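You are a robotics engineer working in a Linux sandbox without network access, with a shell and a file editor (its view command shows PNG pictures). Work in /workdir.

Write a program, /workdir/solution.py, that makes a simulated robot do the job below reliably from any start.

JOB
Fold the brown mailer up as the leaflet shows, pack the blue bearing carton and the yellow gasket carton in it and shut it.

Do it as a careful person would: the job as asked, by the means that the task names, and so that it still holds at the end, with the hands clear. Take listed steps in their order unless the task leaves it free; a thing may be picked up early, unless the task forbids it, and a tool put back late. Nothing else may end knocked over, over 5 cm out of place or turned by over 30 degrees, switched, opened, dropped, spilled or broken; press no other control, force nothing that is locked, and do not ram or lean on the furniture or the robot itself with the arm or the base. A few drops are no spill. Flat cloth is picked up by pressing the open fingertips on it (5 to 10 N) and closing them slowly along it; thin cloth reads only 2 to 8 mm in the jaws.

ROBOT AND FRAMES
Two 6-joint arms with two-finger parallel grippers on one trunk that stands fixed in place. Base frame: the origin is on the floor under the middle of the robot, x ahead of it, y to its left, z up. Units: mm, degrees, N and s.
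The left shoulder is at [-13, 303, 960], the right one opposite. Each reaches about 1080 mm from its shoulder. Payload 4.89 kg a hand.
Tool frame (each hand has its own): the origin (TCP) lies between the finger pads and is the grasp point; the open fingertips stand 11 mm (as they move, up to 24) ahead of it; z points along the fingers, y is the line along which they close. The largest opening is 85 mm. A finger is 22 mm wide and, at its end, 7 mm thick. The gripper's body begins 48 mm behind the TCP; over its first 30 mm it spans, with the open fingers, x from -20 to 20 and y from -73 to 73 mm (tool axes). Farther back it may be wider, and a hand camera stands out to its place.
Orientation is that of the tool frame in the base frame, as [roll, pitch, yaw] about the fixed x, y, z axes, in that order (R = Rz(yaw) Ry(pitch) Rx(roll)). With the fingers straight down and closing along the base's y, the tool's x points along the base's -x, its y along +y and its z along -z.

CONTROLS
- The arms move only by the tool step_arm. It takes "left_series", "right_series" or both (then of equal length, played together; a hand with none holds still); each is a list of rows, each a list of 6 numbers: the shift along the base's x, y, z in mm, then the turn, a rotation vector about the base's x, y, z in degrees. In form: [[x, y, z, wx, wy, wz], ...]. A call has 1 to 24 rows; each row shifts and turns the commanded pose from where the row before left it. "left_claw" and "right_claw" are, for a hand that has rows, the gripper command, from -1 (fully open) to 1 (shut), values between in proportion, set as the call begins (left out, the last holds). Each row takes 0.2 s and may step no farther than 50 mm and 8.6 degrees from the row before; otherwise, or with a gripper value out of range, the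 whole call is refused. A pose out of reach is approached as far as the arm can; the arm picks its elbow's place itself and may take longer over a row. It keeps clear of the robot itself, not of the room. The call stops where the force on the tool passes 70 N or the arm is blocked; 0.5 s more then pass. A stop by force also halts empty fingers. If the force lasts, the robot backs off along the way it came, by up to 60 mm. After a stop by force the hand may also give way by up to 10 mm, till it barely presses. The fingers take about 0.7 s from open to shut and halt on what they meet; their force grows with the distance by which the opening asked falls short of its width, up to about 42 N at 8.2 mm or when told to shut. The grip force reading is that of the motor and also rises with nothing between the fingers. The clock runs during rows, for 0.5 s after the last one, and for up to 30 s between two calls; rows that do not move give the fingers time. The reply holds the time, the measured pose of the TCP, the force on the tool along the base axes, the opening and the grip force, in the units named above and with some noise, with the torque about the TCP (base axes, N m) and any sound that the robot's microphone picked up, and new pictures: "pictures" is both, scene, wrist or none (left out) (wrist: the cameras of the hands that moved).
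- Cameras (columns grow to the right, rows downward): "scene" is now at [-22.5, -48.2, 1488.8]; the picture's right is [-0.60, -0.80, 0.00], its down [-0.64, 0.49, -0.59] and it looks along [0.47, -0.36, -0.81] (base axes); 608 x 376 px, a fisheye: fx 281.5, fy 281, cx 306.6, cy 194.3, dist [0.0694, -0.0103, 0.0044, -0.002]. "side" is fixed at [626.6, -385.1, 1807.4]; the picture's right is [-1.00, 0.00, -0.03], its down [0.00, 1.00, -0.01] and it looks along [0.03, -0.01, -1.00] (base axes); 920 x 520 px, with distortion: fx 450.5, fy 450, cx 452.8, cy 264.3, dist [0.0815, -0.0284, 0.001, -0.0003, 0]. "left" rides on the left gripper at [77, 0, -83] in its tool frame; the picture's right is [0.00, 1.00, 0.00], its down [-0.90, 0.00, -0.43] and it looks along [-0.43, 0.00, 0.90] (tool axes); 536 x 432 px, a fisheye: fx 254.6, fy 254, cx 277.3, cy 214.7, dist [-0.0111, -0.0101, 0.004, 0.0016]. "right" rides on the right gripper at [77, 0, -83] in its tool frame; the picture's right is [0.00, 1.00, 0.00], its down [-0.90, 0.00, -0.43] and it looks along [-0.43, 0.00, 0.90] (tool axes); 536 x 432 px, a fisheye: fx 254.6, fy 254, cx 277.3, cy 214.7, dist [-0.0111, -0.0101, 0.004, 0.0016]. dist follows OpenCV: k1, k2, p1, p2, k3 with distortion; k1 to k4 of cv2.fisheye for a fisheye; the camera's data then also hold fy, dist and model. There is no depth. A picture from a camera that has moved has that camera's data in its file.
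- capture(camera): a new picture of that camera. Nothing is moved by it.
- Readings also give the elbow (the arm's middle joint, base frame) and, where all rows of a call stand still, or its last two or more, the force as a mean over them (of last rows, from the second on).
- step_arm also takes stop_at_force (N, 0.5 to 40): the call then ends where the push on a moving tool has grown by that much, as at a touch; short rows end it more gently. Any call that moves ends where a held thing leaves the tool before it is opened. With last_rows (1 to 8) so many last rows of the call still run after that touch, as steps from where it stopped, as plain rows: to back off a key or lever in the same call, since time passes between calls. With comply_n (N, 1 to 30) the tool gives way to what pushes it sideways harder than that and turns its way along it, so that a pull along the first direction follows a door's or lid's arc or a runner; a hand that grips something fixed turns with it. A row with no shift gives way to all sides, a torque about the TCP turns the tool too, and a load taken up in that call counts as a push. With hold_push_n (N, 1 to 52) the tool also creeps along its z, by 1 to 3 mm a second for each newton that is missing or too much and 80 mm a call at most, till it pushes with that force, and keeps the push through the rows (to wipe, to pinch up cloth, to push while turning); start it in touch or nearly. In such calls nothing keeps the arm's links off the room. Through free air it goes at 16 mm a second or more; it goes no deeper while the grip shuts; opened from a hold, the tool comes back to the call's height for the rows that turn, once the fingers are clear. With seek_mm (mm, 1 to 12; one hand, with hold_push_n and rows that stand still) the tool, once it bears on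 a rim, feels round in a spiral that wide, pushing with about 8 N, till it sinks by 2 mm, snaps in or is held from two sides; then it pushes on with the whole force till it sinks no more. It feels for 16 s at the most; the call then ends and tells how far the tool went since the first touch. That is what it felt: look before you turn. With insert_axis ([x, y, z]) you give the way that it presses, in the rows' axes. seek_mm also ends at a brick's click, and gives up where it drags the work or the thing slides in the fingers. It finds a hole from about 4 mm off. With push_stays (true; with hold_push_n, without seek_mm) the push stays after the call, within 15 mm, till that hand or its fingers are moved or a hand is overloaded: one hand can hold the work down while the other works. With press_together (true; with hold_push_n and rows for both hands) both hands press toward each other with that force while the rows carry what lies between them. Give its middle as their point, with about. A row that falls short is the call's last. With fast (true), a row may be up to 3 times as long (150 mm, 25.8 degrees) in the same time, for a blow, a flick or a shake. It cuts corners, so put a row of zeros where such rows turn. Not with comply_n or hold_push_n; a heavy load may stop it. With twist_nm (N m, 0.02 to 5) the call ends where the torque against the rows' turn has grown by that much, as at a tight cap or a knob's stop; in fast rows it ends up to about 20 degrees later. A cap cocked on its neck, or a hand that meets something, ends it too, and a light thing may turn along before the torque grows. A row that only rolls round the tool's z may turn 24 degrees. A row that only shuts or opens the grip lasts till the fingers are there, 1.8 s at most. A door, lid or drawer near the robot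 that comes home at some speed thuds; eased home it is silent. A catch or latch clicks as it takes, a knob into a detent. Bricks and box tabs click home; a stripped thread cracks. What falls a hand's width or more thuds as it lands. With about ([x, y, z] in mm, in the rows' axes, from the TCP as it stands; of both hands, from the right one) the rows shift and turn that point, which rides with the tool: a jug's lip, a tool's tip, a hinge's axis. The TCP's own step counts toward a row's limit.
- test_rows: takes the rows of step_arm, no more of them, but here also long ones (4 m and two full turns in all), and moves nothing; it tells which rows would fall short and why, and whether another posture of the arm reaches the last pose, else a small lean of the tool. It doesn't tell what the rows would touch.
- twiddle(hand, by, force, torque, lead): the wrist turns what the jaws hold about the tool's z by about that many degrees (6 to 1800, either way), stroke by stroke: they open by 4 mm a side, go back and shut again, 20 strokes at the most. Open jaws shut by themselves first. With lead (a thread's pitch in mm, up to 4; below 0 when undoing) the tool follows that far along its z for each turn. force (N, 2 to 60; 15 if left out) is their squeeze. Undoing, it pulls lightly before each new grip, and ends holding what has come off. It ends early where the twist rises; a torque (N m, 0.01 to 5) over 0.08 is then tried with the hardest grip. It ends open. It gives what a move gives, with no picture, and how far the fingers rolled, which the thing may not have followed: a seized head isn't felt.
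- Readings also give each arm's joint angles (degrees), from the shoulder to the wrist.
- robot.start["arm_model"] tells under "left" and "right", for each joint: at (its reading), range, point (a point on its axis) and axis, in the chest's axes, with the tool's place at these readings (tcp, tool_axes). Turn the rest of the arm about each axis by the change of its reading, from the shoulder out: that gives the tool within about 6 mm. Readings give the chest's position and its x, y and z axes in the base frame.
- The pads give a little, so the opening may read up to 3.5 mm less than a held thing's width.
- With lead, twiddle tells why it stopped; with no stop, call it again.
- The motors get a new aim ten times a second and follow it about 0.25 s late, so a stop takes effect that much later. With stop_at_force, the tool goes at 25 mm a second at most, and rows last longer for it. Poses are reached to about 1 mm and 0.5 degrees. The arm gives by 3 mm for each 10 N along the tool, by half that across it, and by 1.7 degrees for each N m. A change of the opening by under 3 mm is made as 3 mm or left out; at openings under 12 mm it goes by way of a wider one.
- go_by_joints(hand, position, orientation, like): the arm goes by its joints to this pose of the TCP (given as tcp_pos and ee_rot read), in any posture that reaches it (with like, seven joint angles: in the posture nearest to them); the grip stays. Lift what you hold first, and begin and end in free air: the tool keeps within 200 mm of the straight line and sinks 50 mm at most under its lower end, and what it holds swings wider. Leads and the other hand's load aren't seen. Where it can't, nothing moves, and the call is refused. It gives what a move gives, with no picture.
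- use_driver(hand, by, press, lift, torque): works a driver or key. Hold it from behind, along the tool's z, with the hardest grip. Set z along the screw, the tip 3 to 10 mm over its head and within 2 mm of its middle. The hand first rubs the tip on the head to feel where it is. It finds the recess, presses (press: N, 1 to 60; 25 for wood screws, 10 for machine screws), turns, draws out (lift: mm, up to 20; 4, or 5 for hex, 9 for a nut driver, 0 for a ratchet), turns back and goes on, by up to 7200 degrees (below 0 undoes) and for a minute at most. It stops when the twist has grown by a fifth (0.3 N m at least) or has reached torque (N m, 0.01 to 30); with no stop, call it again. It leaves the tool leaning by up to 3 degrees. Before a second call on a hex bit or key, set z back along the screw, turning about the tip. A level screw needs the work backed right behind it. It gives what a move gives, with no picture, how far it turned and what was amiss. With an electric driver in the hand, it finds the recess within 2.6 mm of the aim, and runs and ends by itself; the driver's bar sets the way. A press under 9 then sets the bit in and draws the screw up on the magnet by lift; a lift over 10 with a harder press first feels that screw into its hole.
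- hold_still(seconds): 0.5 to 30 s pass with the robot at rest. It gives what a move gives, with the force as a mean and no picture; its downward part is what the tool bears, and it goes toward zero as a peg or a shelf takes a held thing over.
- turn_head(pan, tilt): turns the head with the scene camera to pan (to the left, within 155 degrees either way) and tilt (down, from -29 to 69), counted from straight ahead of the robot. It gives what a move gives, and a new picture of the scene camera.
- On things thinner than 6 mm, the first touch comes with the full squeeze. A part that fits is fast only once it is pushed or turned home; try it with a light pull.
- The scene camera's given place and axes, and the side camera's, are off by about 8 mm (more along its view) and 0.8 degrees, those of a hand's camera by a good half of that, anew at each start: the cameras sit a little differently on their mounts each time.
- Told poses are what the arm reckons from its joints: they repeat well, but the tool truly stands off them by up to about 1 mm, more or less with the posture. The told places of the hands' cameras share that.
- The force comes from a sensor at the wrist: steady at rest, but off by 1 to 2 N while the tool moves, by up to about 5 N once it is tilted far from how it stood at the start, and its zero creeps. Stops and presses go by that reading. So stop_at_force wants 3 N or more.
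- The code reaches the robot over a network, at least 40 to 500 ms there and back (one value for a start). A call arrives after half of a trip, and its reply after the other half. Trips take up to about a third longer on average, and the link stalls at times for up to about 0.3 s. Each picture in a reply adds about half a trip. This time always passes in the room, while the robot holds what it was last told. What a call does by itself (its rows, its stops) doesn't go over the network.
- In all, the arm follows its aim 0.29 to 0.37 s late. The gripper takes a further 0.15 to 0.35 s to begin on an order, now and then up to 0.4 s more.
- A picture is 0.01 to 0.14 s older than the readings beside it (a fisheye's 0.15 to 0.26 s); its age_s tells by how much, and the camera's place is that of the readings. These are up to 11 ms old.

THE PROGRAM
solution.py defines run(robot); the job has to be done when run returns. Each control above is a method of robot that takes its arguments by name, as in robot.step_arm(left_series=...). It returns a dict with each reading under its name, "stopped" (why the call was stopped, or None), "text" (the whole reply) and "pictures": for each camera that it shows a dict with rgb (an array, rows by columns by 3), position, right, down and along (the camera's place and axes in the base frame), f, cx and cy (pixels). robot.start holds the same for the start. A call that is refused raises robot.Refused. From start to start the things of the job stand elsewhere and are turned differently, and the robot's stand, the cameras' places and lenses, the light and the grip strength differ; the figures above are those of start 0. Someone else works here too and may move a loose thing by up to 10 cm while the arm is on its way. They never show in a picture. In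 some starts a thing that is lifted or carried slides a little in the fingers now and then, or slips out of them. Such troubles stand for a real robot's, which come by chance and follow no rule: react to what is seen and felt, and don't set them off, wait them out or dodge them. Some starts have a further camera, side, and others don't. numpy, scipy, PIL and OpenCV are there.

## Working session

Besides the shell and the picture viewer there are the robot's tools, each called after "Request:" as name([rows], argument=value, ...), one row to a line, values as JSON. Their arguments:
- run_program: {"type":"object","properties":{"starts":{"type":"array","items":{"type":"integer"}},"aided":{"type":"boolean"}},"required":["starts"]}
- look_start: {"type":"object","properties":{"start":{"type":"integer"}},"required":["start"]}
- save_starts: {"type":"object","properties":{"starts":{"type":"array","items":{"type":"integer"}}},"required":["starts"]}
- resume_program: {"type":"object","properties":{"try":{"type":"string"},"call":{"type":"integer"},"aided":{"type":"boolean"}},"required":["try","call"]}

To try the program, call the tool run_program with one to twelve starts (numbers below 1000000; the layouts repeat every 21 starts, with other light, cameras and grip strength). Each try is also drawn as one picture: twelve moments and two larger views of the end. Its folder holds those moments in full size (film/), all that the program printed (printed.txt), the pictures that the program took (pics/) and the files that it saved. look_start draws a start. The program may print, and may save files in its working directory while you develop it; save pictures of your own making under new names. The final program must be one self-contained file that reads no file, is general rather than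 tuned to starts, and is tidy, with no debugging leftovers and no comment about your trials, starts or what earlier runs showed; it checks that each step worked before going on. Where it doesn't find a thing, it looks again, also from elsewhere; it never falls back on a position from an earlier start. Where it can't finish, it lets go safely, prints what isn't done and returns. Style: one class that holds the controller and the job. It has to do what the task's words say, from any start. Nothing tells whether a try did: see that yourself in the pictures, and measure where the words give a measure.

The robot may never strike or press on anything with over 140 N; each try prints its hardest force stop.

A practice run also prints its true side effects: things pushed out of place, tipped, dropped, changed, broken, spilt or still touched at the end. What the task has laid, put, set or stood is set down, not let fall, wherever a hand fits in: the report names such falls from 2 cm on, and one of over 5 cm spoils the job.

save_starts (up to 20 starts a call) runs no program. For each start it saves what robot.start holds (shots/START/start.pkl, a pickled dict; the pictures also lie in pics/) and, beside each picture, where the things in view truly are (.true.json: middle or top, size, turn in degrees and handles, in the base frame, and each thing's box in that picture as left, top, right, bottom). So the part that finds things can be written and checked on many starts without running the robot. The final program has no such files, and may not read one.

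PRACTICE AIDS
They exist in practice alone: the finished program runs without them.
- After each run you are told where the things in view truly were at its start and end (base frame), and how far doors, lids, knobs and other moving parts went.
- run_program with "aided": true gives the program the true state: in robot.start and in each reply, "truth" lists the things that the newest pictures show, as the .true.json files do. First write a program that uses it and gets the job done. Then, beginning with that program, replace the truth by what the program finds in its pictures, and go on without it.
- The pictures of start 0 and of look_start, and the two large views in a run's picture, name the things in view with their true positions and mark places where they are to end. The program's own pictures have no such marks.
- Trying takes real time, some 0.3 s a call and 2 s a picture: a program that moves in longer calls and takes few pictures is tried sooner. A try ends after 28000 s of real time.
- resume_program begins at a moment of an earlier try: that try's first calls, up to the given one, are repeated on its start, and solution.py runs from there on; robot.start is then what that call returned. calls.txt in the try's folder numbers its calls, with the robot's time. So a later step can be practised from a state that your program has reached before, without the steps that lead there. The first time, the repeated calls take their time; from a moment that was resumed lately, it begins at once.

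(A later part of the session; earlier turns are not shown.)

```bash
cd /workdir && cat src/c_vision.py
```

```text
    # ------------------------------------------------------------------- seeing

    def classify(self, view):
        """Add masks of what a picture shows, judged by each pixel's tint against the table's."""
        level = np.log(cv2.GaussianBlur(view["rgb"].astype(np.float32), (0, 0), 0.7) + 4)
        tint = np.stack([level[..., 0] - level[..., 1], level[..., 2] - level[..., 1]], -1)
        lit = level[..., 1] > np.log(60)
        bins = np.linspace(-0.5, 0.5, 101)
        counts = cv2.GaussianBlur(np.histogram2d(*tint[lit].T, [bins, bins])[0], (0, 0), 1.5)
        peaks = np.argwhere((counts == cv2.dilate(counts, np.ones((9, 9)))) & (counts > 0.08 * counts.max()))
        greenest = bins[min(peaks, key=sum)] + 0.005
        green = self.green.setdefault(view["hand"], greenest)
        near = lit & (np.linalg.norm(tint - green, axis=-1) < 0.05)
        if near.sum() > 5000:
            green = np.median(tint[near], 0)
            self.light[view["hand"]] = np.median(level[..., 1][near])
        red, blue = np.moveaxis(tint - green, -1, 0)
        bright = level[..., 1] - self.light.get(view["hand"], np.log(130))
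        view["table"] = (np.hypot(red, blue) < 0.075) & (bright > -1)
        view["mailer"] = (red - blue > 0.24) & (red > 0.1) & (red < 0.6) & (blue < -0.03) & (blue > -0.38) & (bright > -0.9)
        view["blue"] = (blue > 0.36) & (red < 0.1) & (bright > -1.4)
        yellowish = (blue < np.minimum(0.14 - 1.45 * red, -0.2)) & (red > -0.03) & (red < 0.5) & (bright > -1)      # also under glare
        view["yellow"] = (yellowish & (blue < -0.45)) | (cv2.erode(yellowish.astype(np.uint8), np.ones((3, 3))) > 0)
        shown = (bright > -0.5) | view["table"] | view["mailer"] | view["blue"] | view["yellow"]
        view["open"] = cv2.morphologyEx(shown.astype(np.uint8), cv2.MORPH_CLOSE, np.ones((3, 3))) > 0     # not behind the gripper
        return view

    def look(self, hand, target, distance, bearing=180, lean=10):
        """Aim a hand's camera at a point, from the side of that bearing, and take a picture."""
        toward = np.array([cos(bearing), sin(bearing), 0])
        for lean in np.arange(lean, 55, 3):
            axes = downward(bearing, lean - SIGHT)
            place = target + distance * (cos(lean) * Z + sin(lean) * toward) - axes @ CAMERA
            if self.stretch(hand, (place, axes)) < 885:
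                break
        self.rise(hand, min(place[2], (self.top or place[2]) + 210))
        self.move(hand, self.swing(hand, place, bearing, lean - SIGHT), rest=2)
        return self.picture(hand)

    def picture(self, hand):
        return self.classify({**self.robot.capture(camera=hand)["pictures"][hand], "hand": hand})

    def mapped(self, views, mask, height):
        """A mask of the pictures laid on the map: 1 where it holds, -1 where it doesn't, 0 where nothing was seen."""
        points = np.dstack([MAP, np.full(MAP.shape[:2], height)])
        votes = sum(sample(2.0 * view[mask] - view["open"], project(view, self.mounts, points)) for view in views)
        return np.clip(votes, -1, 1)

    def search(self, views, thing, known, yaws, span):
        """The place, within `span` of the one believed, and the yaw at which a thing's silhouette fits best."""
        votes = self.mapped(views, thing, known["z"])
        half = 20 if thing in SIZES else 85
        middle = np.array([known["x"], known["y"]])
        within = np.linalg.norm(MAP - middle, axis=-1) < span
        best = -np.inf, known
        for yaw in yaws:
            inside = silhouette(thing, {**known, "yaw": yaw}, eye(views[0], self.mounts)[0], middle - half * CELL, CELL, (2 * half + 1,) * 2)
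            pattern = 2.0 * inside - cv2.dilate(inside, np.ones((7, 7)))
            scores = np.where(within, cv2.filter2D(votes, -1, pattern, borderType=cv2.BORDER_CONSTANT), -np.inf)
            score = scores.max() / np.abs(pattern).sum()
            if score > best[0]:
                x, y = MAP[np.unravel_index(scores.argmax(), scores.shape)]
                best = score, {**known, "x": float(x), "y": float(y), "yaw": float(yaw)}
        return best

    def edges(self, view, thing, known, span):
        """Match the rim points on a thing's silhouette to edges in a picture, up to `span` pixels away.

        Gives the matched rows of rims(), their edges' pixels and normals, and how many points were in view.
        """
        rows = self.rims[thing]
        points, axes = posed(rows, placed(thing, known))
        along, place = np.einsum("nij,nj->ni", axes, rows[:, 4:7]), eye(view, known)[0]
        side, face, sight = np.cross(along, axes[..., 2]), axes[..., 2] * rows[:, 7:], place - points
        outward = np.cross(along, sight)
        outward *= np.sign((outward * (side + face)).sum(1, keepdims=True)) / np.linalg.norm(outward, axis=1, keepdims=True)
        bounding = (side * sight).sum(1) * (face * sight).sum(1) < 0
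        corner = np.array([known["x"], known["y"]]) - 500
        hidden = silhouette(thing, known, place, corner, 1, (1000, 1000))
        for gap in (2.5, 5, 8):
            bounding &= sample(hidden, on_plane(place, points + gap * outward, known["z"])[None] - corner)[0] == 0
        rows, points, outward, along = (part[bounding] for part in (rows, points, outward, along))
        pixels = project(view, known, points)
        normals = (project(view, known, points + along) - pixels)[:, ::-1] * [1, -1]
        normals *= np.sign((normals * (project(view, known, points + outward) - pixels)).sum(1, keepdims=True))
        normals /= np.linalg.norm(normals, axis=1, keepdims=True) + 1e-9

        def profile(image, steps):
            return sample(image, pixels[:, None] + steps[..., None] * normals[:, None])

        steps = np.arange(-span - 3, span + 3.1, 0.5)
        inside, clear = profile(view[thing], steps) > 0.5, profile(view["open"], steps) > 0.9
        leaving = inside[:, 2:-10] & inside[:, 5:-7] & ~inside[:, 6:-6] & ~inside[:, 9:-3] & clear[:, 9:-3] & clear[:, 12:]
        found = steps[6:-6][np.where(leaving, np.abs(steps[6:-6]), np.inf).argmin(1)]
        colours = profile(view["rgb"], found[:, None] + np.linspace(-2.5, 2.5, 11))
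        contrast = colours[:, :1] - colours[:, -1:]
        share = ((colours - colours[:, -1:]) * contrast).sum(2) / ((contrast ** 2).sum(2) + 1e-6)
        found = found - 2.75 + 0.5 * np.clip(share, 0, 1).sum(1)
        matched = leaving.any(1)
        in_view = (profile(view["open"], np.arange(-5.0, 6)) > 0.9).all(1) | matched
        return rows[matched], (pixels + found[:, None] * normals)[matched], normals[matched], in_view.sum()

    def fit(self, views, thing, known, spread, spans=(16, 10, 6, 4, 3, 3)):
        """Adjust the values named in `spread`, each uncertain by that much, till a thing's silhouette lies on the edges seen.

        Gives all values, and the share of the silhouette in view that then lies on an edge.
        """
        def misfit(steps):
            values = {**known, **{name: known[name] + step * spread[name] for name, step in zip(spread, steps)}}
            places = placed(thing, values)
            errors = [((project(view, values, posed(rows, places)[0]) - pixels) * normals).sum(1)
                      for view, (rows, pixels, normals, _) in zip(views, matches)]
            return np.concatenate(errors), values

        known = values = {**dict.fromkeys(PANELS, 0), **self.mounts, **known}
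        steps, identity = np.zeros(len(spread)), np.eye(len(spread))
        for span in spans:
            matches = [self.edges(view, thing, values, span) for view in views]
            errors = misfit(steps)[0]
            slopes = np.column_stack([(misfit(steps + 0.01 * row)[0] - errors) / 0.01 for row in identity])
            change = np.zeros(len(spread))
            for scale in (span / 2, span / 4, span / 4):
                weighted = slopes.T / (1 + ((errors + slopes @ change) / scale) ** 2) ** 2 / (1 + scale ** 2)
                change = -np.linalg.solve(weighted @ slopes + identity, weighted @ errors + steps)
            steps = steps + change
            errors, values = misfit(steps)
        return values, (np.abs(errors) < 1.5).sum() / max(sum(match[3] for match in matches), 60)

    def believed(self):
        return {"x": self.origin[0], "y": self.origin[1], "z": self.top, "yaw": self.yaw, **self.fold}

    def outline(self):
        """Points along the rims of the mailer's panels, as they are believed to stand."""
        return posed(self.rims["mailer"][::3], placed("mailer", self.believed()))[0]

    def adopt(self, known, loose=()):
        self.origin = np.array([known["x"], known["y"], self.top])
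        self.yaw += wrap(known["yaw"] - self.yaw)
        self.fold.update({crease: known[crease] for crease in loose})

    def recognise(self, view, loose=()):
        """Update the mailer's place and the angles of the `loose` creases from a picture. Tells whether that worked."""
        spread = {"x": 8, "y": 8, "z": 0.7 if self.calibrated else 6, "yaw": 3, **dict.fromkeys(loose, 8)}
        known, share = self.fit([view], "mailer", self.believed(), spread)
        if share < 0.8:
            start = self.search([view], "mailer", self.believed(), self.yaw + np.arange(-180, 180, 6), 200)[1]
            known, share = max((known, share), self.fit([view], "mailer", start, spread), key=lambda result: result[1])
        if share >= 0.6:
            self.adopt(known, loose)
        return share >= 0.6

    def sticks_out(self, view, angles):
        """Whether a picture shows board where there should be none, but would be with the creases at these angles."""
        believed, other = (silhouette("mailer", {**self.believed(), **change}, eye(view, self.mounts)[0], MAP[0, 0], CELL, MAP.shape[:2])
                           for change in ({}, angles))
        return self.mapped([view], "mailer", self.top)[other > cv2.dilate(believed, np.ones((3, 3)))].sum() > 8

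    def locate(self, hand, bearing=180, loose=(), distance=330, lean=12, ahead=30):
        """Look at the mailer, at a point that far toward its lid, from up to three places."""
        target = self.origin + turned(Z, self.yaw) @ (0, ahead, 0)
        for farther, aside in ((0, 0), (50, 20), (100, -20)):
            view = self.look(hand, target, distance + farther, bearing + aside, lean)
            if self.recognise(view, loose):
                return view
        raise RuntimeError("the mailer is not seen in the shape that it should have")

    def survey(self):
        """Find the table and the flat blank from high above."""
        self.rise(LEFT, 1100)
        self.rise(RIGHT, 1100)
        for x, y, distance in ((800, -260, 470), (900, -150, 520), (850, -380, 520)):
            views = [self.look(SIDES[side], np.array([x, y - side * 260, 750]), distance, lean=20) for side in SIDES]
            starts = [self.search(views, "mailer", {"x": x, "y": y, "z": z, "yaw": 0}, range(-180, 180, 8), 550) for z in range(630, 880, 40)]
            score, known = max(starts, key=lambda result: result[0])
            if score > 0.45:
                break
        else:
            raise RuntimeError("the mailer's blank is not seen")
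        known = self.fit(views, "mailer", known, {"x": 20, "y": 20, "yaw": 10, "z": 30})[0]
        self.top, self.yaw = known["z"], 0
        self.adopt(known)
        green = (self.mapped(views, "table", self.top) > 0).astype(np.uint8)
        cells = MAP[cv2.morphologyEx(green, cv2.MORPH_OPEN, np.ones((9, 9))) > 0]
        self.edge = np.percentile(cells[:, 0], 0.5)
        self.ends = np.percentile(cells[cells[:, 0] < self.edge + 300, 1], [0.3, 99.7])
        for view in views:
            self.notice_cartons(view)

    def measure_edge(self, views):
        """Find the table's front edge near the mailer, in pictures from cameras that don't see the table's front face."""
        found = []
        across, along = self.edge + np.arange(-40, 40, 0.5), self.origin[1] + np.arange(-400, 400, 5)
        points = np.dstack([*np.meshgrid(across, along), np.full((len(along), len(across)), self.top)])
        for view in views:
            pixels = project(view, self.mounts, points)
            table, clear = sample(view["table"], pixels) > 0.5, sample(view["open"] & ~view["mailer"], pixels) > 0.5
            good = clear.all(1) & table[:, -10:].all(1) & ~table[:, :10].any(1)
            if view["position"][0] > self.edge - 25:
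                found += list(across[(~table[good]).sum(1)])
        if len(found) >= 15:
            self.edge = np.median(found)

    def calibrate(self):
        """Find how both hand cameras sit on their mounts, from views of the flat blank from several sides."""
        for _ in range(3):
            views = []
            for hand, bearings in ((LEFT, (75, 145, 215)), (RIGHT, (255, 190, 115))):
                views += [self.look(hand, self.middle(), 330, bearing, 18) for bearing in bearings]
                if hand == LEFT:
                    self.park(LEFT)
            spread = {"x": 10, "y": 10, "yaw": 2, "z": 0.3, **dict(zip(self.mounts, ([5] * 3 + [0.5] * 3) * 2))}
            known, share = self.fit(views, "mailer", {**self.believed(), **dict.fromkeys(self.mounts, 0)}, spread, (20, 14, 10, 6, 4, 3, 3))
            if share > 0.85:
                self.mounts, self.calibrated = {name: known[name] for name in self.mounts}, True
                self.adopt(known)
                return self.measure_edge(views)
            self.locate(RIGHT, distance=420)
        raise RuntimeError("the hand cameras' pictures of the blank don't agree")

    def spot(self, view, thing):
        """Roughly where a picture shows a carton on the table, or None."""
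        on_table = (MAP[..., 0] > self.edge) & (MAP[..., 0] < self.edge + 600) & (MAP[..., 1] > self.ends[0]) & (MAP[..., 1] < self.ends[1])
        seen = (self.mapped([view], thing, self.top + SIZES[thing][2] / 2) > 0) & on_table
        blobs = cv2.morphologyEx(seen.astype(np.uint8), cv2.MORPH_CLOSE, np.ones((9, 9)))
        _, _, stats, middles = cv2.connectedComponentsWithStats(blobs)
        areas = stats[:, cv2.CC_STAT_AREA] * CELL ** 2
        areas[(areas > 12000) | (np.arange(len(areas)) == 0)] = 0
        return MAP[0, 0] + CELL * middles[areas.argmax()] if areas.max() > 1000 else None

    def notice_cartons(self, view, things=SIZES):
        for thing in things:
            place = self.spot(view, thing)
            if place is not None:
                self.cartons[thing] = place

    def fit_carton(self, view, thing, place, height):
        """The exact pose of a carton that a picture shows near `place`, its bottom at that height; or None."""
        known = {"x": place[0], "y": place[1], "z": height, "yaw": 0, **self.mounts}
        ring = [(place[0] + 75 * cos(angle), place[1] + 75 * sin(angle), height + 10) for angle in range(0, 360, 20)]
        near = cv2.fillPoly(np.zeros(view[thing].shape, np.uint8), [project(view, known, np.array(ring)).astype(np.int32)], 1)
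        coloured = cv2.findNonZero(cv2.morphologyEx(near * view[thing], cv2.MORPH_OPEN, np.ones((2, 2))))
        if coloured is None:
            return None
        whole = {**view, thing: cv2.fillConvexPoly(near * 0, cv2.convexHull(coloured), 1) > 0}
        known = self.search([whole], thing, known, range(0, 180, 6), 50)[1]
        known, share = self.fit([whole], thing, known, {"x": 5, "y": 5, "z": 1.5 if self.calibrated else 6, "yaw": 8}, (8, 6, 4, 3, 3))
        return known if share > 0.55 else None

    def find_carton(self, hand, thing):
        """The exact pose of a carton on the table: looks where it was last seen, then over the table."""
        side = 1 if hand == LEFT else -1
        sweep = [(self.edge + x, y) for x, y in ((150, 300 * side - 280), (300, 380 * side - 280), (150, 120 * side - 280))]
        for place, distance in [(self.cartons.get(thing), 300)] * (thing in self.cartons) + [(place, 430) for place in sweep]:
            for _ in range(2):
                view = self.look(hand, np.array([*place, self.top]), distance, self.homeward(hand, place))
                aimed, place = place, self.spot(view, thing)
                if place is None:
                    break
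                known = self.fit_carton(view, thing, place, self.top) if distance <= 300 and np.linalg.norm(place - aimed) < 70 else None
                if known:
                    self.cartons[thing] = np.array([known["x"], known["y"]])
                    return known
                distance = 280
        raise RuntimeError(f"the {thing} carton is not seen")

    def slid(self, view, thing):
        """How far the held carton has slid in the fingers toward the hand camera, judged by its nearer end."""
        hand, width = self.held
        place, axes = self.aim[hand]
        along = np.arange(-20, 76)
        points = np.dstack([*np.meshgrid(along, np.arange(-20, 21)), np.full((41, len(along)), reach(width) + 4.5)])
        seen = sample(view[thing], project(view, self.mounts, place + points @ axes.T)).mean(0) > 0.25
        return along[seen].max() - SIZES[thing][0] / 2 if seen.any() else 0
```

```bash
cd /workdir && sed -n 1,360p src/d_job.py
```

```text
    # ------------------------------------------------------ laying the things out

    def touch_table(self):
        """Feel the table's height with the left fingertips."""
        x, y = self.free_spot(LEFT, (self.edge + 150, 100), [(place, 80) for place in self.cartons.values()])
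        self.move(LEFT, self.swing(LEFT, np.array([x, y, self.top + 120]), 180), 0)
        self.move(LEFT, [(np.array([x, y, self.top + 55]), downward(180))])
        for _ in range(3):
            self.move(LEFT, [], rest=12, hold_push_n=8)
            self.aim[LEFT] = self.commanded(LEFT)
            if self.reading["left_force"][2] > 5:
                self.top = self.origin[2] = self.measured(LEFT)[0][2] - 24
                return self.back_off(LEFT, 60)
        raise RuntimeError("the table is not felt where it was seen")

    def middle(self):
        """The middle of the flat blank."""
        return self.origin + turned(Z, self.yaw) @ (0, 52, 0)

    def work_place(self, inward=70):
        """Where the mailer is folded: at the table's edge, so that a finger fits under what overhangs, and in reach of both arms."""
        return np.array([self.edge + inward, min(-120, self.ends[1] - 345), self.top])

    def turning_place(self):
        """Where the flat blank's middle lies while it is turned round."""
        return self.work_place(np.clip(760 - self.edge, 70, 120)) - 50 * Y

    def swept(self):
        """The circles that the blank sweeps while it is turned and folded, widened for a carton's size."""
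        return [(self.work_place()[:2], 340), (self.turning_place()[:2], 305)]

    def free_spot(self, hand, near, circles):
        """The place on the table nearest to `near` that a hand reaches upright, off the mailer and these circles."""
        cells = MAP.reshape(-1, 2)
        x, y = cells.T
        good = (x > self.edge + 130) & (x < self.edge + 350) & (y > self.ends[0] + 60) & (y < self.ends[1] - 45)
        good &= np.linalg.norm(cells - ARM_BASES[hand][:2], axis=1) < 890
        cost = np.linalg.norm(cells - near, axis=1)
        for place, radius in [(self.middle()[:2], 285), *circles]:
            cost += 20 * np.maximum(radius + 12 - np.linalg.norm(cells - place, axis=1), 0)
        return cells[good][cost[good].argmin()]

    def in_the_way(self, place):
        """Whether the blank would hit a carton at that place on its way to the table's edge or while it is worked on."""
        way = self.outline() + np.linspace(0.1, 1, 10)[:, None, None] * (self.turning_place() - self.middle())
        return (np.linalg.norm(way[..., :2] - place, axis=-1).min() < 60
                or any(np.linalg.norm(place - middle) < radius for middle, radius in self.swept()))

    def drag(self, goal, turn):
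        """Press on the blank with open fingertips and take its middle toward `goal`, turning it, as far as one press can.

        Tells whether a press was within reach.
        """
        start, ways = self.middle(), []
        # The fingers give and creep on the board, so they have to lead it.
        shift = 1.08 * (goal - start) + 9 * unit(goal - start + 1e-6 * X)
        turn = np.clip(turn, -130, 130)
        roll = 1.2 * turn + np.clip(turn, -4, 4)
        points = [(126, 0), (-126, 0)] + [(0, 0), (0, 88), (0, 174)] * int(abs(turn) < 3)     # only a small panel turns with them
        for (x, y), facing in itertools.product(points, (1, -1)):
            point = np.array([x, y, 2 * SKIN + reach(85) + 6])
            way, bearing = [], self.unwound(RIGHT, start, self.yaw + 90 - 90 * facing)
            for k in np.linspace(0, 1, 21):
                place = wanted = start + k * shift + turned(Z, self.yaw + k * turn) @ (point - 52 * Y)
                axes = downward(bearing + k * roll)
                while way and self.stretch(RIGHT, (place, axes)) > 900:
                    place = place - X
                twist = abs(bearing + k * roll - self.homeward(RIGHT, place))
                if self.stretch(RIGHT, (place, axes)) > 903 or place[0] < self.edge + 50 or twist > 150:
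                    break
                way.append((place, axes))
            ways.append((len(way) - 3 * (x == 0) - (wanted - place)[0] / 12 - twist / 1000, way, point, bearing))
        _, way, point, bearing = max(ways, key=lambda option: option[0])
        if len(way) < 4:
            return False
        self.move(RIGHT, self.swing(RIGHT, way[0][0] + 55 * Z, bearing), 85)
        self.move(RIGHT, way[:1])
        self.move(RIGHT, [], rest=5, hold_push_n=20)
        self.move(RIGHT, way[:0:-2][::-1], mm=12, deg=5.5, rest=1, hold_push_n=20)
        self.aim[RIGHT] = self.commanded(RIGHT)
        self.back_off(RIGHT, 70)
        self.yaw += turn * (len(way) - 1) / 20
        self.origin = way[-1][0] - turned(Z, self.yaw) @ point - 9 * unit(shift)
        return True

    def lay_out(self):
        """Clear the cartons out of the way and slide the blank to the work place, its front wall over the table's edge."""
        moves = dict.fromkeys(SIZES, 0)
        for _ in range(16):
            hindering = [thing for thing in SIZES if moves[thing] < 3 and (thing not in self.cartons or self.in_the_way(self.cartons[thing]))]
            turn = wrap(-90 - self.yaw)
            overhang = self.edge - (self.origin + turned(Z, self.yaw) @ (-48, -94, 0))[0]     # where the fingertips will be
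            if hindering:
                moves[hindering[0]] += 1
                self.set_aside(hindering[0])
            elif abs(turn) > 10 or not 13 < overhang < 40 or abs(self.origin[1] - self.work_place()[1]) > 40:
                self.park(LEFT)
                roomy, goal = self.turning_place(), self.work_place(66) + 52 * X
                cramped = abs(turn) > 45 and np.linalg.norm(self.middle() - roomy) > 50
                if cramped or not self.drag(roomy if abs(turn) > 130 else goal, turn):
                    self.drag(roomy if abs(turn) > 45 else goal, 0)
                self.notice_cartons(self.locate(RIGHT, distance=400, lean=15, ahead=52))
            elif not self.calibrated:
                self.park(RIGHT)
                self.calibrate()
            else:
                return
        raise RuntimeError("the blank could not be brought to the table's edge")

    # ------------------------------------------------------------------ folding

    def carry_mailer(self, inward, yaw):
        """Slide and turn the mailer by the right hand's pinch, to a yaw between -90 and 140."""
        for _ in range(3):
            goal, turn = self.work_place(inward), yaw - wrap(self.yaw - 25) - 25
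            start, axes = self.aim[RIGHT]
            count = int(max(abs(turn) / 8, np.linalg.norm(goal - self.origin) / 20)) + 2
            way = []
            for k in np.arange(1, count + 1) / count:
                spin = turned(Z, k * turn)
                middle = self.origin + k * (goal - self.origin)
                way.append((middle + spin @ (start - self.origin) + 1.5 * (k < 1) * Z, spin @ axes))
            if not self.move(RIGHT, way, deg=8.3, laden=True) and self.reading["right_opening"] > 1:
                self.origin, self.yaw = goal, yaw
                return
            self.let_go(RIGHT, 44)
            loose = [] if "right inner" in self.fold else ["front"]
            self.fold.update(dict.fromkeys(loose, 52))
            self.retake_front(self.pinch, 200, loose)
            self.upright_front()
        raise RuntimeError("the mailer could not be turned")

    def front_pinch(self, angle):
        """The pose that pinches the front wall while it stands at that angle, leaning to the mailer's left."""
        up = np.array([0, -cos(angle), sin(angle)])
        side, x, lean = self.pinch
        return self.tips((side * x, -HALF_Y, SKIN) + 38 * up, tool(-side * sin(lean) * X - cos(lean) * up, side * X), 3)

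    def bend_front(self, end):
        """Turn the pinched front wall about its crease."""
        turn = end - self.fold["front"]
        crease = self.origin + turned(Z, self.yaw) @ (0, -HALF_Y, SKIN)
        place, axes = self.aim[RIGHT]
        spins = [turned(turned(Z, self.yaw) @ -X, angle) for angle in np.linspace(0, turn, int(abs(turn) // 8) + 2)[1:]]
        self.move(RIGHT, [(crease + spin @ (place - crease), spin @ axes) for spin in spins])
        self.fold["front"] = end

    def upright_front(self):
        """Stand the pinched front wall upright, its crease on the table."""
        self.bend_front(91)
        self.move(RIGHT, [], rest=8, hold_push_n=6)
        self.aim[RIGHT] = self.measured(RIGHT)
        self.move(RIGHT, [self.backed(self.aim[RIGHT], 1.8)])

    def take_front(self, pinch, height):
        """Pinch the front wall with the right hand, coming from that height. Tells whether the jaws hold it."""
        self.pinch, self.fold["front"] = pinch, max(self.fold.get("front", 0), 14)
        pose = self.front_pinch(self.fold["front"])
        clear = self.backed(pose, 48)
        self.move(RIGHT, self.swing(RIGHT, clear[0] + height * Z, self.yaw + 90 - 90 * pinch[0]), 44)
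        self.move(RIGHT, [(clear[0] + height / 2 * Z, clear[1]), clear])
        if not self.move(RIGHT, [pose], mm=20) and 1 < self.grip(RIGHT, 0) < 6:
            return True
        self.let_go(RIGHT, 44)
        return False

    def retake_front(self, pinch, bearing, loose):
        """Look at the mailer from that bearing and pinch its front wall."""
        for _ in range(3):
            self.locate(RIGHT, bearing, loose, lean=25)
            if self.take_front(pinch, 60 if self.fold["front"] > 80 else 90):
                return
        raise RuntimeError("the front wall could not be pinched")

    def raise_front(self):
        """Pinch the front wall where it overhangs the table, fold it up and turn the back wall out over the edge."""
        for _ in range(3):
            self.lay_out()
            if self.take_front(OVER_LEFT, 170):
                break
            self.fold["front"] = 0
            self.locate(RIGHT, distance=400, ahead=52)
        else:
            raise RuntimeError("the front wall could not be pinched")
        self.bend_front(100)
        self.bend_front(90)
        self.carry_mailer(78, 54)
        self.bend_front(47)
        self.let_go(RIGHT)

    def press_down(self, hand, pose, opening, force):
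        """Set the fingertips on the board at `pose` and leave them pressing."""
        self.move(hand, [self.backed(pose, 90), self.backed(pose, 5)], opening)
        self.move(hand, [], rest=7, hold_push_n=force, push_stays=True)
        self.aim[hand] = self.commanded(hand)

    def back_sweep(self, angle, radius, pitch):
        """The pose in which the left fingertips bear on the outside of the back wall."""
        point = (-35, HALF_Y + radius * cos(angle), SKIN + radius * sin(angle))
        return self.touching(point, (0, sin(angle), -cos(angle)), tool((0, -cos(pitch), -sin(pitch)), Y - Z))

    def reach_under_back(self):
        """Take the left fingertips round the lid and under the back wall."""
        under = self.shifted(self.back_sweep(0, 55, 22), (0, 0, -140))
        beside = self.shifted(under, (-168, -12, 0))
        self.move(LEFT, self.swing(LEFT, self.shifted(under, (40, 70, 400))[0], self.yaw + 90), 0)
        self.move(LEFT, [self.shifted(under, (-30, 20, 270)), (beside[0] + 230 * Z, beside[1]), beside, under])

    def raise_back(self):
        """Crease the back wall while the right hand presses the base down, then fold it over till it stays upright."""
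        self.move(RIGHT, [self.shifted(self.aim[RIGHT], (0, 30, 45))])
        self.locate(RIGHT, 250, ["front"], 350)
        press = self.tips((0, -27, 2 * SKIN + 3), tool((0, sin(16), -cos(16)), -Y), 85)
        self.move(RIGHT, self.swing(RIGHT, press[0] + 120 * Z, self.yaw - 90), 85)
        self.press_down(RIGHT, press, 85, 25)
        self.reach_under_back()
        self.move(LEFT, [self.back_sweep(*step) for step in BACK_SWEEP[:8]], mm=20)
        self.move(LEFT, [self.back_sweep(*step) for step in BACK_SWEEP[7:1:-1]], mm=20)
        self.back_off(RIGHT, 118)
        self.fold["back"] = 52
        self.retake_front(OVER_LEFT, 250, ["front", "back", "lid"])
        for attempt in range(3):
            if attempt:
                self.park(LEFT)
                self.carry_mailer(78, 54)
                self.reach_under_back()
                self.move(LEFT, [self.back_sweep(*step) for step in BACK_SWEEP[:3]], mm=20)
            self.overfold_back()
            self.carry_mailer(100, 140)
            self.look_from_side(1, ["back", "right back ear"])
            if self.fold["back"] > 85:
                return
        raise RuntimeError("the back wall does not stay upright")

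    def overfold_back(self):
        """A crease keeps six tenths of its fold, once it has been held for a while."""
        self.bend_front(34)
        for steps in (BACK_SWEEP[3:8], BACK_SWEEP[8:]):
            self.move(LEFT, [self.back_sweep(*step) for step in steps], mm=20, rest=1)
        for angle in (155, 162, 168, 174):
            self.move(LEFT, [self.back_sweep(angle, 55 - (angle - 155) * 0.3, 74)], mm=6, rest=1)
        self.robot.hold_still(seconds=25)
        self.move(LEFT, [self.back_sweep(a, 50, min(a / 2 - 5, 70)) for a in range(160, 69, -10)], mm=10)
        self.move(LEFT, [self.shifted(self.back_sweep(60, 50, 28), (20, 70, 20))])
        self.park(LEFT)
        self.upright_front()
        self.fold.update({"back": 90, "lid": -9, "left back ear": -44, "right back ear": -44})

    def look_from_side(self, side, loose):
        return self.locate(LEFT, self.yaw + 90 - 90 * side, ["lid", "tuck", *loose], 400, 42)

    def ear_sweep(self, side, end, angle, gap=0):
        """The pose in which the left fingertips bear on the outside of an ear; end is -1 for the front."""
        outward = np.interp(angle, [90, 170], [48, 15])
        endward = np.interp(angle, [-40, 0, 60, 90, 130, 170], [20, 10, 0, -5, -16, -20] if end > 0 else [20, 10, 0, 0, 0, -18])
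        radius = np.interp(angle, [40, 90, 130, 165], [40, 30, 30, 40])
        axes = tool((-side * np.tan(np.radians(outward)), -end * np.tan(np.radians(endward)), -1), -Y)
        along = np.array([side * cos(angle), -end * sin(angle), 0])
        normal = np.array([side * sin(angle), end * cos(angle), 0])
        return self.touching((side * EAR_X, end * HALF_Y, 18) + radius * along + gap * normal, normal, axes)

    def fold_ear(self, side, end, start):
        behind = self.shifted(self.ear_sweep(side, end, start), (0, 16 * end, 0))
        self.move(LEFT, [self.shifted(behind, (side * 65, -25 * end, 70)), self.shifted(behind, (side * 30, 8 * end, 30)), behind], 0)
        # The back wall would give way to an ear pressed flat on it, so that ear is folded less and held longer.
        deepest, seconds = (164, 12) if end > 0 else (172, 0.5)
        self.move(LEFT, [self.ear_sweep(side, end, a) for a in [*np.arange(start, deepest - 4, 12), deepest]], mm=12)
        self.robot.hold_still(seconds=seconds)
        self.move(LEFT, [self.ear_sweep(side, end, a) for a in (160, 145, 130, 115, 100, 88, 75)], mm=12)
        self.move(LEFT, [self.shifted(self.aim[LEFT], (side * 50, 0, 70))])

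    def straddle(self, side, corner, pitch, opening):
        """The pose with the jaws across a side wall and the inner pad's end at `corner` (outward, up)."""
        outward, up = np.asarray(corner) + opening / 2 * np.array([sin(pitch), -cos(pitch)])
        return self.tips((side * outward, 0, up), tool((-side * cos(pitch), 0, -sin(pitch)), -Y), opening)

    def side_sweep(self, side, angle, radius, pitch):
        """The pose in which the upper finger bears on the inner wall, which has turned by `angle` in all."""
        crease = np.array([HALF_X - RIM * (angle > 180), SKIN + SIDE * (angle >= 90)])
        point = crease + radius * np.array([cos(angle), sin(angle)]) + SKIN * np.array([sin(angle), -cos(angle)])
        by_its_back = np.clip((100 + pitch - angle) / 20, 0, 1)
        return self.straddle(side, point + 7 * by_its_back * np.array([sin(pitch), -cos(pitch)]), pitch, 55)

    def roll_side(self, side):
        under = self.side_sweep(side, -9, 117, 28)
        self.move(LEFT, [self.shifted(under, (side * 30, 0, 130)), self.shifted(under, (side * 30, 0, 0)), under], 55)
        for steps in ([(5, 117, 28), (20, 117, 28), (32, 115, 28), (45, 112, 28)],
                      [(58, 108, 30), (70, 105, 32), (80, 105, 33), (90, 42, 35)],
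                      [(105, 42, 40), (120, 42, 45)], [(135, 42, 52), (150, 42, 58)],
                      [(165, 44, 64), (180, 46, 70)], [(190, 42, 76), (200, 44, 82), (212, 50, 90)]):
            self.move(LEFT, [self.side_sweep(side, *step) for step in steps], mm=12, rest=1)
        for opening, height, pitch in ((43, 32, 90), (31, 20, 92), (23, 12, 95)):
            lean = 37 * sin(pitch - 90)
            self.move(LEFT, [self.straddle(side, (HALF_X + 2 - opening + lean, height), pitch, opening)], opening, mm=4)

    def seat_tabs(self, side):
        """Squeeze the double wall shut, lean the hand over it and press its top down with the palm."""
        def leaning(lean, y, height):
            return self.tips((side * EAR_X, y, height), tool((0, sin(lean), -cos(lean)), -Y), 10)

        self.move(LEFT, [self.straddle(side, (HALF_X - 9, 12), 95, 14)], 14, mm=2, rest=2)
        self.move(LEFT, [self.straddle(side, (HALF_X - 7, 12), 93, 11)], 0, mm=2, rest=4)
        self.grip(LEFT, 14)
        self.move(LEFT, [leaning(0, 0, 16), leaning(20, 14, 24), leaning(42, 28, 30)], mm=8, deg=5)
        self.grip(LEFT, 10)
        self.move(LEFT, [leaning(42, 28, 10)], mm=2, rest=3)
        self.grip(LEFT, 14)
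        self.move(LEFT, [leaning(42, 28, 30), leaning(20, 14, 24), leaning(0, 0, 16)], mm=12)

    def lock_side(self, side):
        self.clicks = 0
        for _ in range(3):
            self.seat_tabs(side)
            if self.clicks:
                break
        self.grip(LEFT, 45)
        self.back_off(LEFT, 85)
        if not self.clicks:
            raise RuntimeError("the tabs of a side wall did not click home")
        self.fold.update({f"{SIDES[side]} {name}": 90 for name in ("outer", "top", "inner")}, back=90)

    def fold_side(self, side):
        """Fold both ears of a side in, roll the side wall over them and lock its tabs in the base."""
        ready = self.tips((side * 210, 0, 240), tool(-Z, -Y))[0]
        ears = {end: f"{SIDES[side]} {name} ear" for end, name in ((1, "back"), (-1, "front"))}
        flat = {ear: self.fold.get(ear, 0) for ear in ears.values()}
        for _ in range(3):
            self.move(LEFT, self.swing(LEFT, ready, self.yaw - 90), 0)
            for end, ear in ears.items():
                self.fold_ear(side, end, flat[ear] - 3 * (end > 0))
                self.fold[ear] = 90
            view = self.look_from_side(side, ["back"])
            ears = {end: ear for end, ear in ears.items() if self.sticks_out(view, {ear: flat[ear]})}
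            if not ears:
                break
        else:
            raise RuntimeError("an ear does not stay folded in")
        self.move(LEFT, self.swing(LEFT, ready, self.yaw - 90))
        self.roll_side(side)
        self.lock_side(side)
        self.park(LEFT)

    def fold_sides(self):
        self.fold_side(1)
        self.carry_mailer(100, -45)
        self.let_go(RIGHT)
        self.retake_front(OVER_RIGHT, 190, ["lid", "tuck"])
        self.look_from_side(-1, ["left back ear"])
        self.fold_side(-1)
        self.carry_mailer(90, -90)
        self.let_go(RIGHT)

    def let_go(self, hand, opening=30):
        self.grip(hand, opening)
        self.move(hand, [self.backed(self.aim[hand], 48)], mm=20)

    # ------------------------------------------------------------------ packing

    def hand_for(self, thing):
        return LEFT if (self.cartons[thing][1] > -220 if thing in self.cartons else thing == "blue") else RIGHT
```

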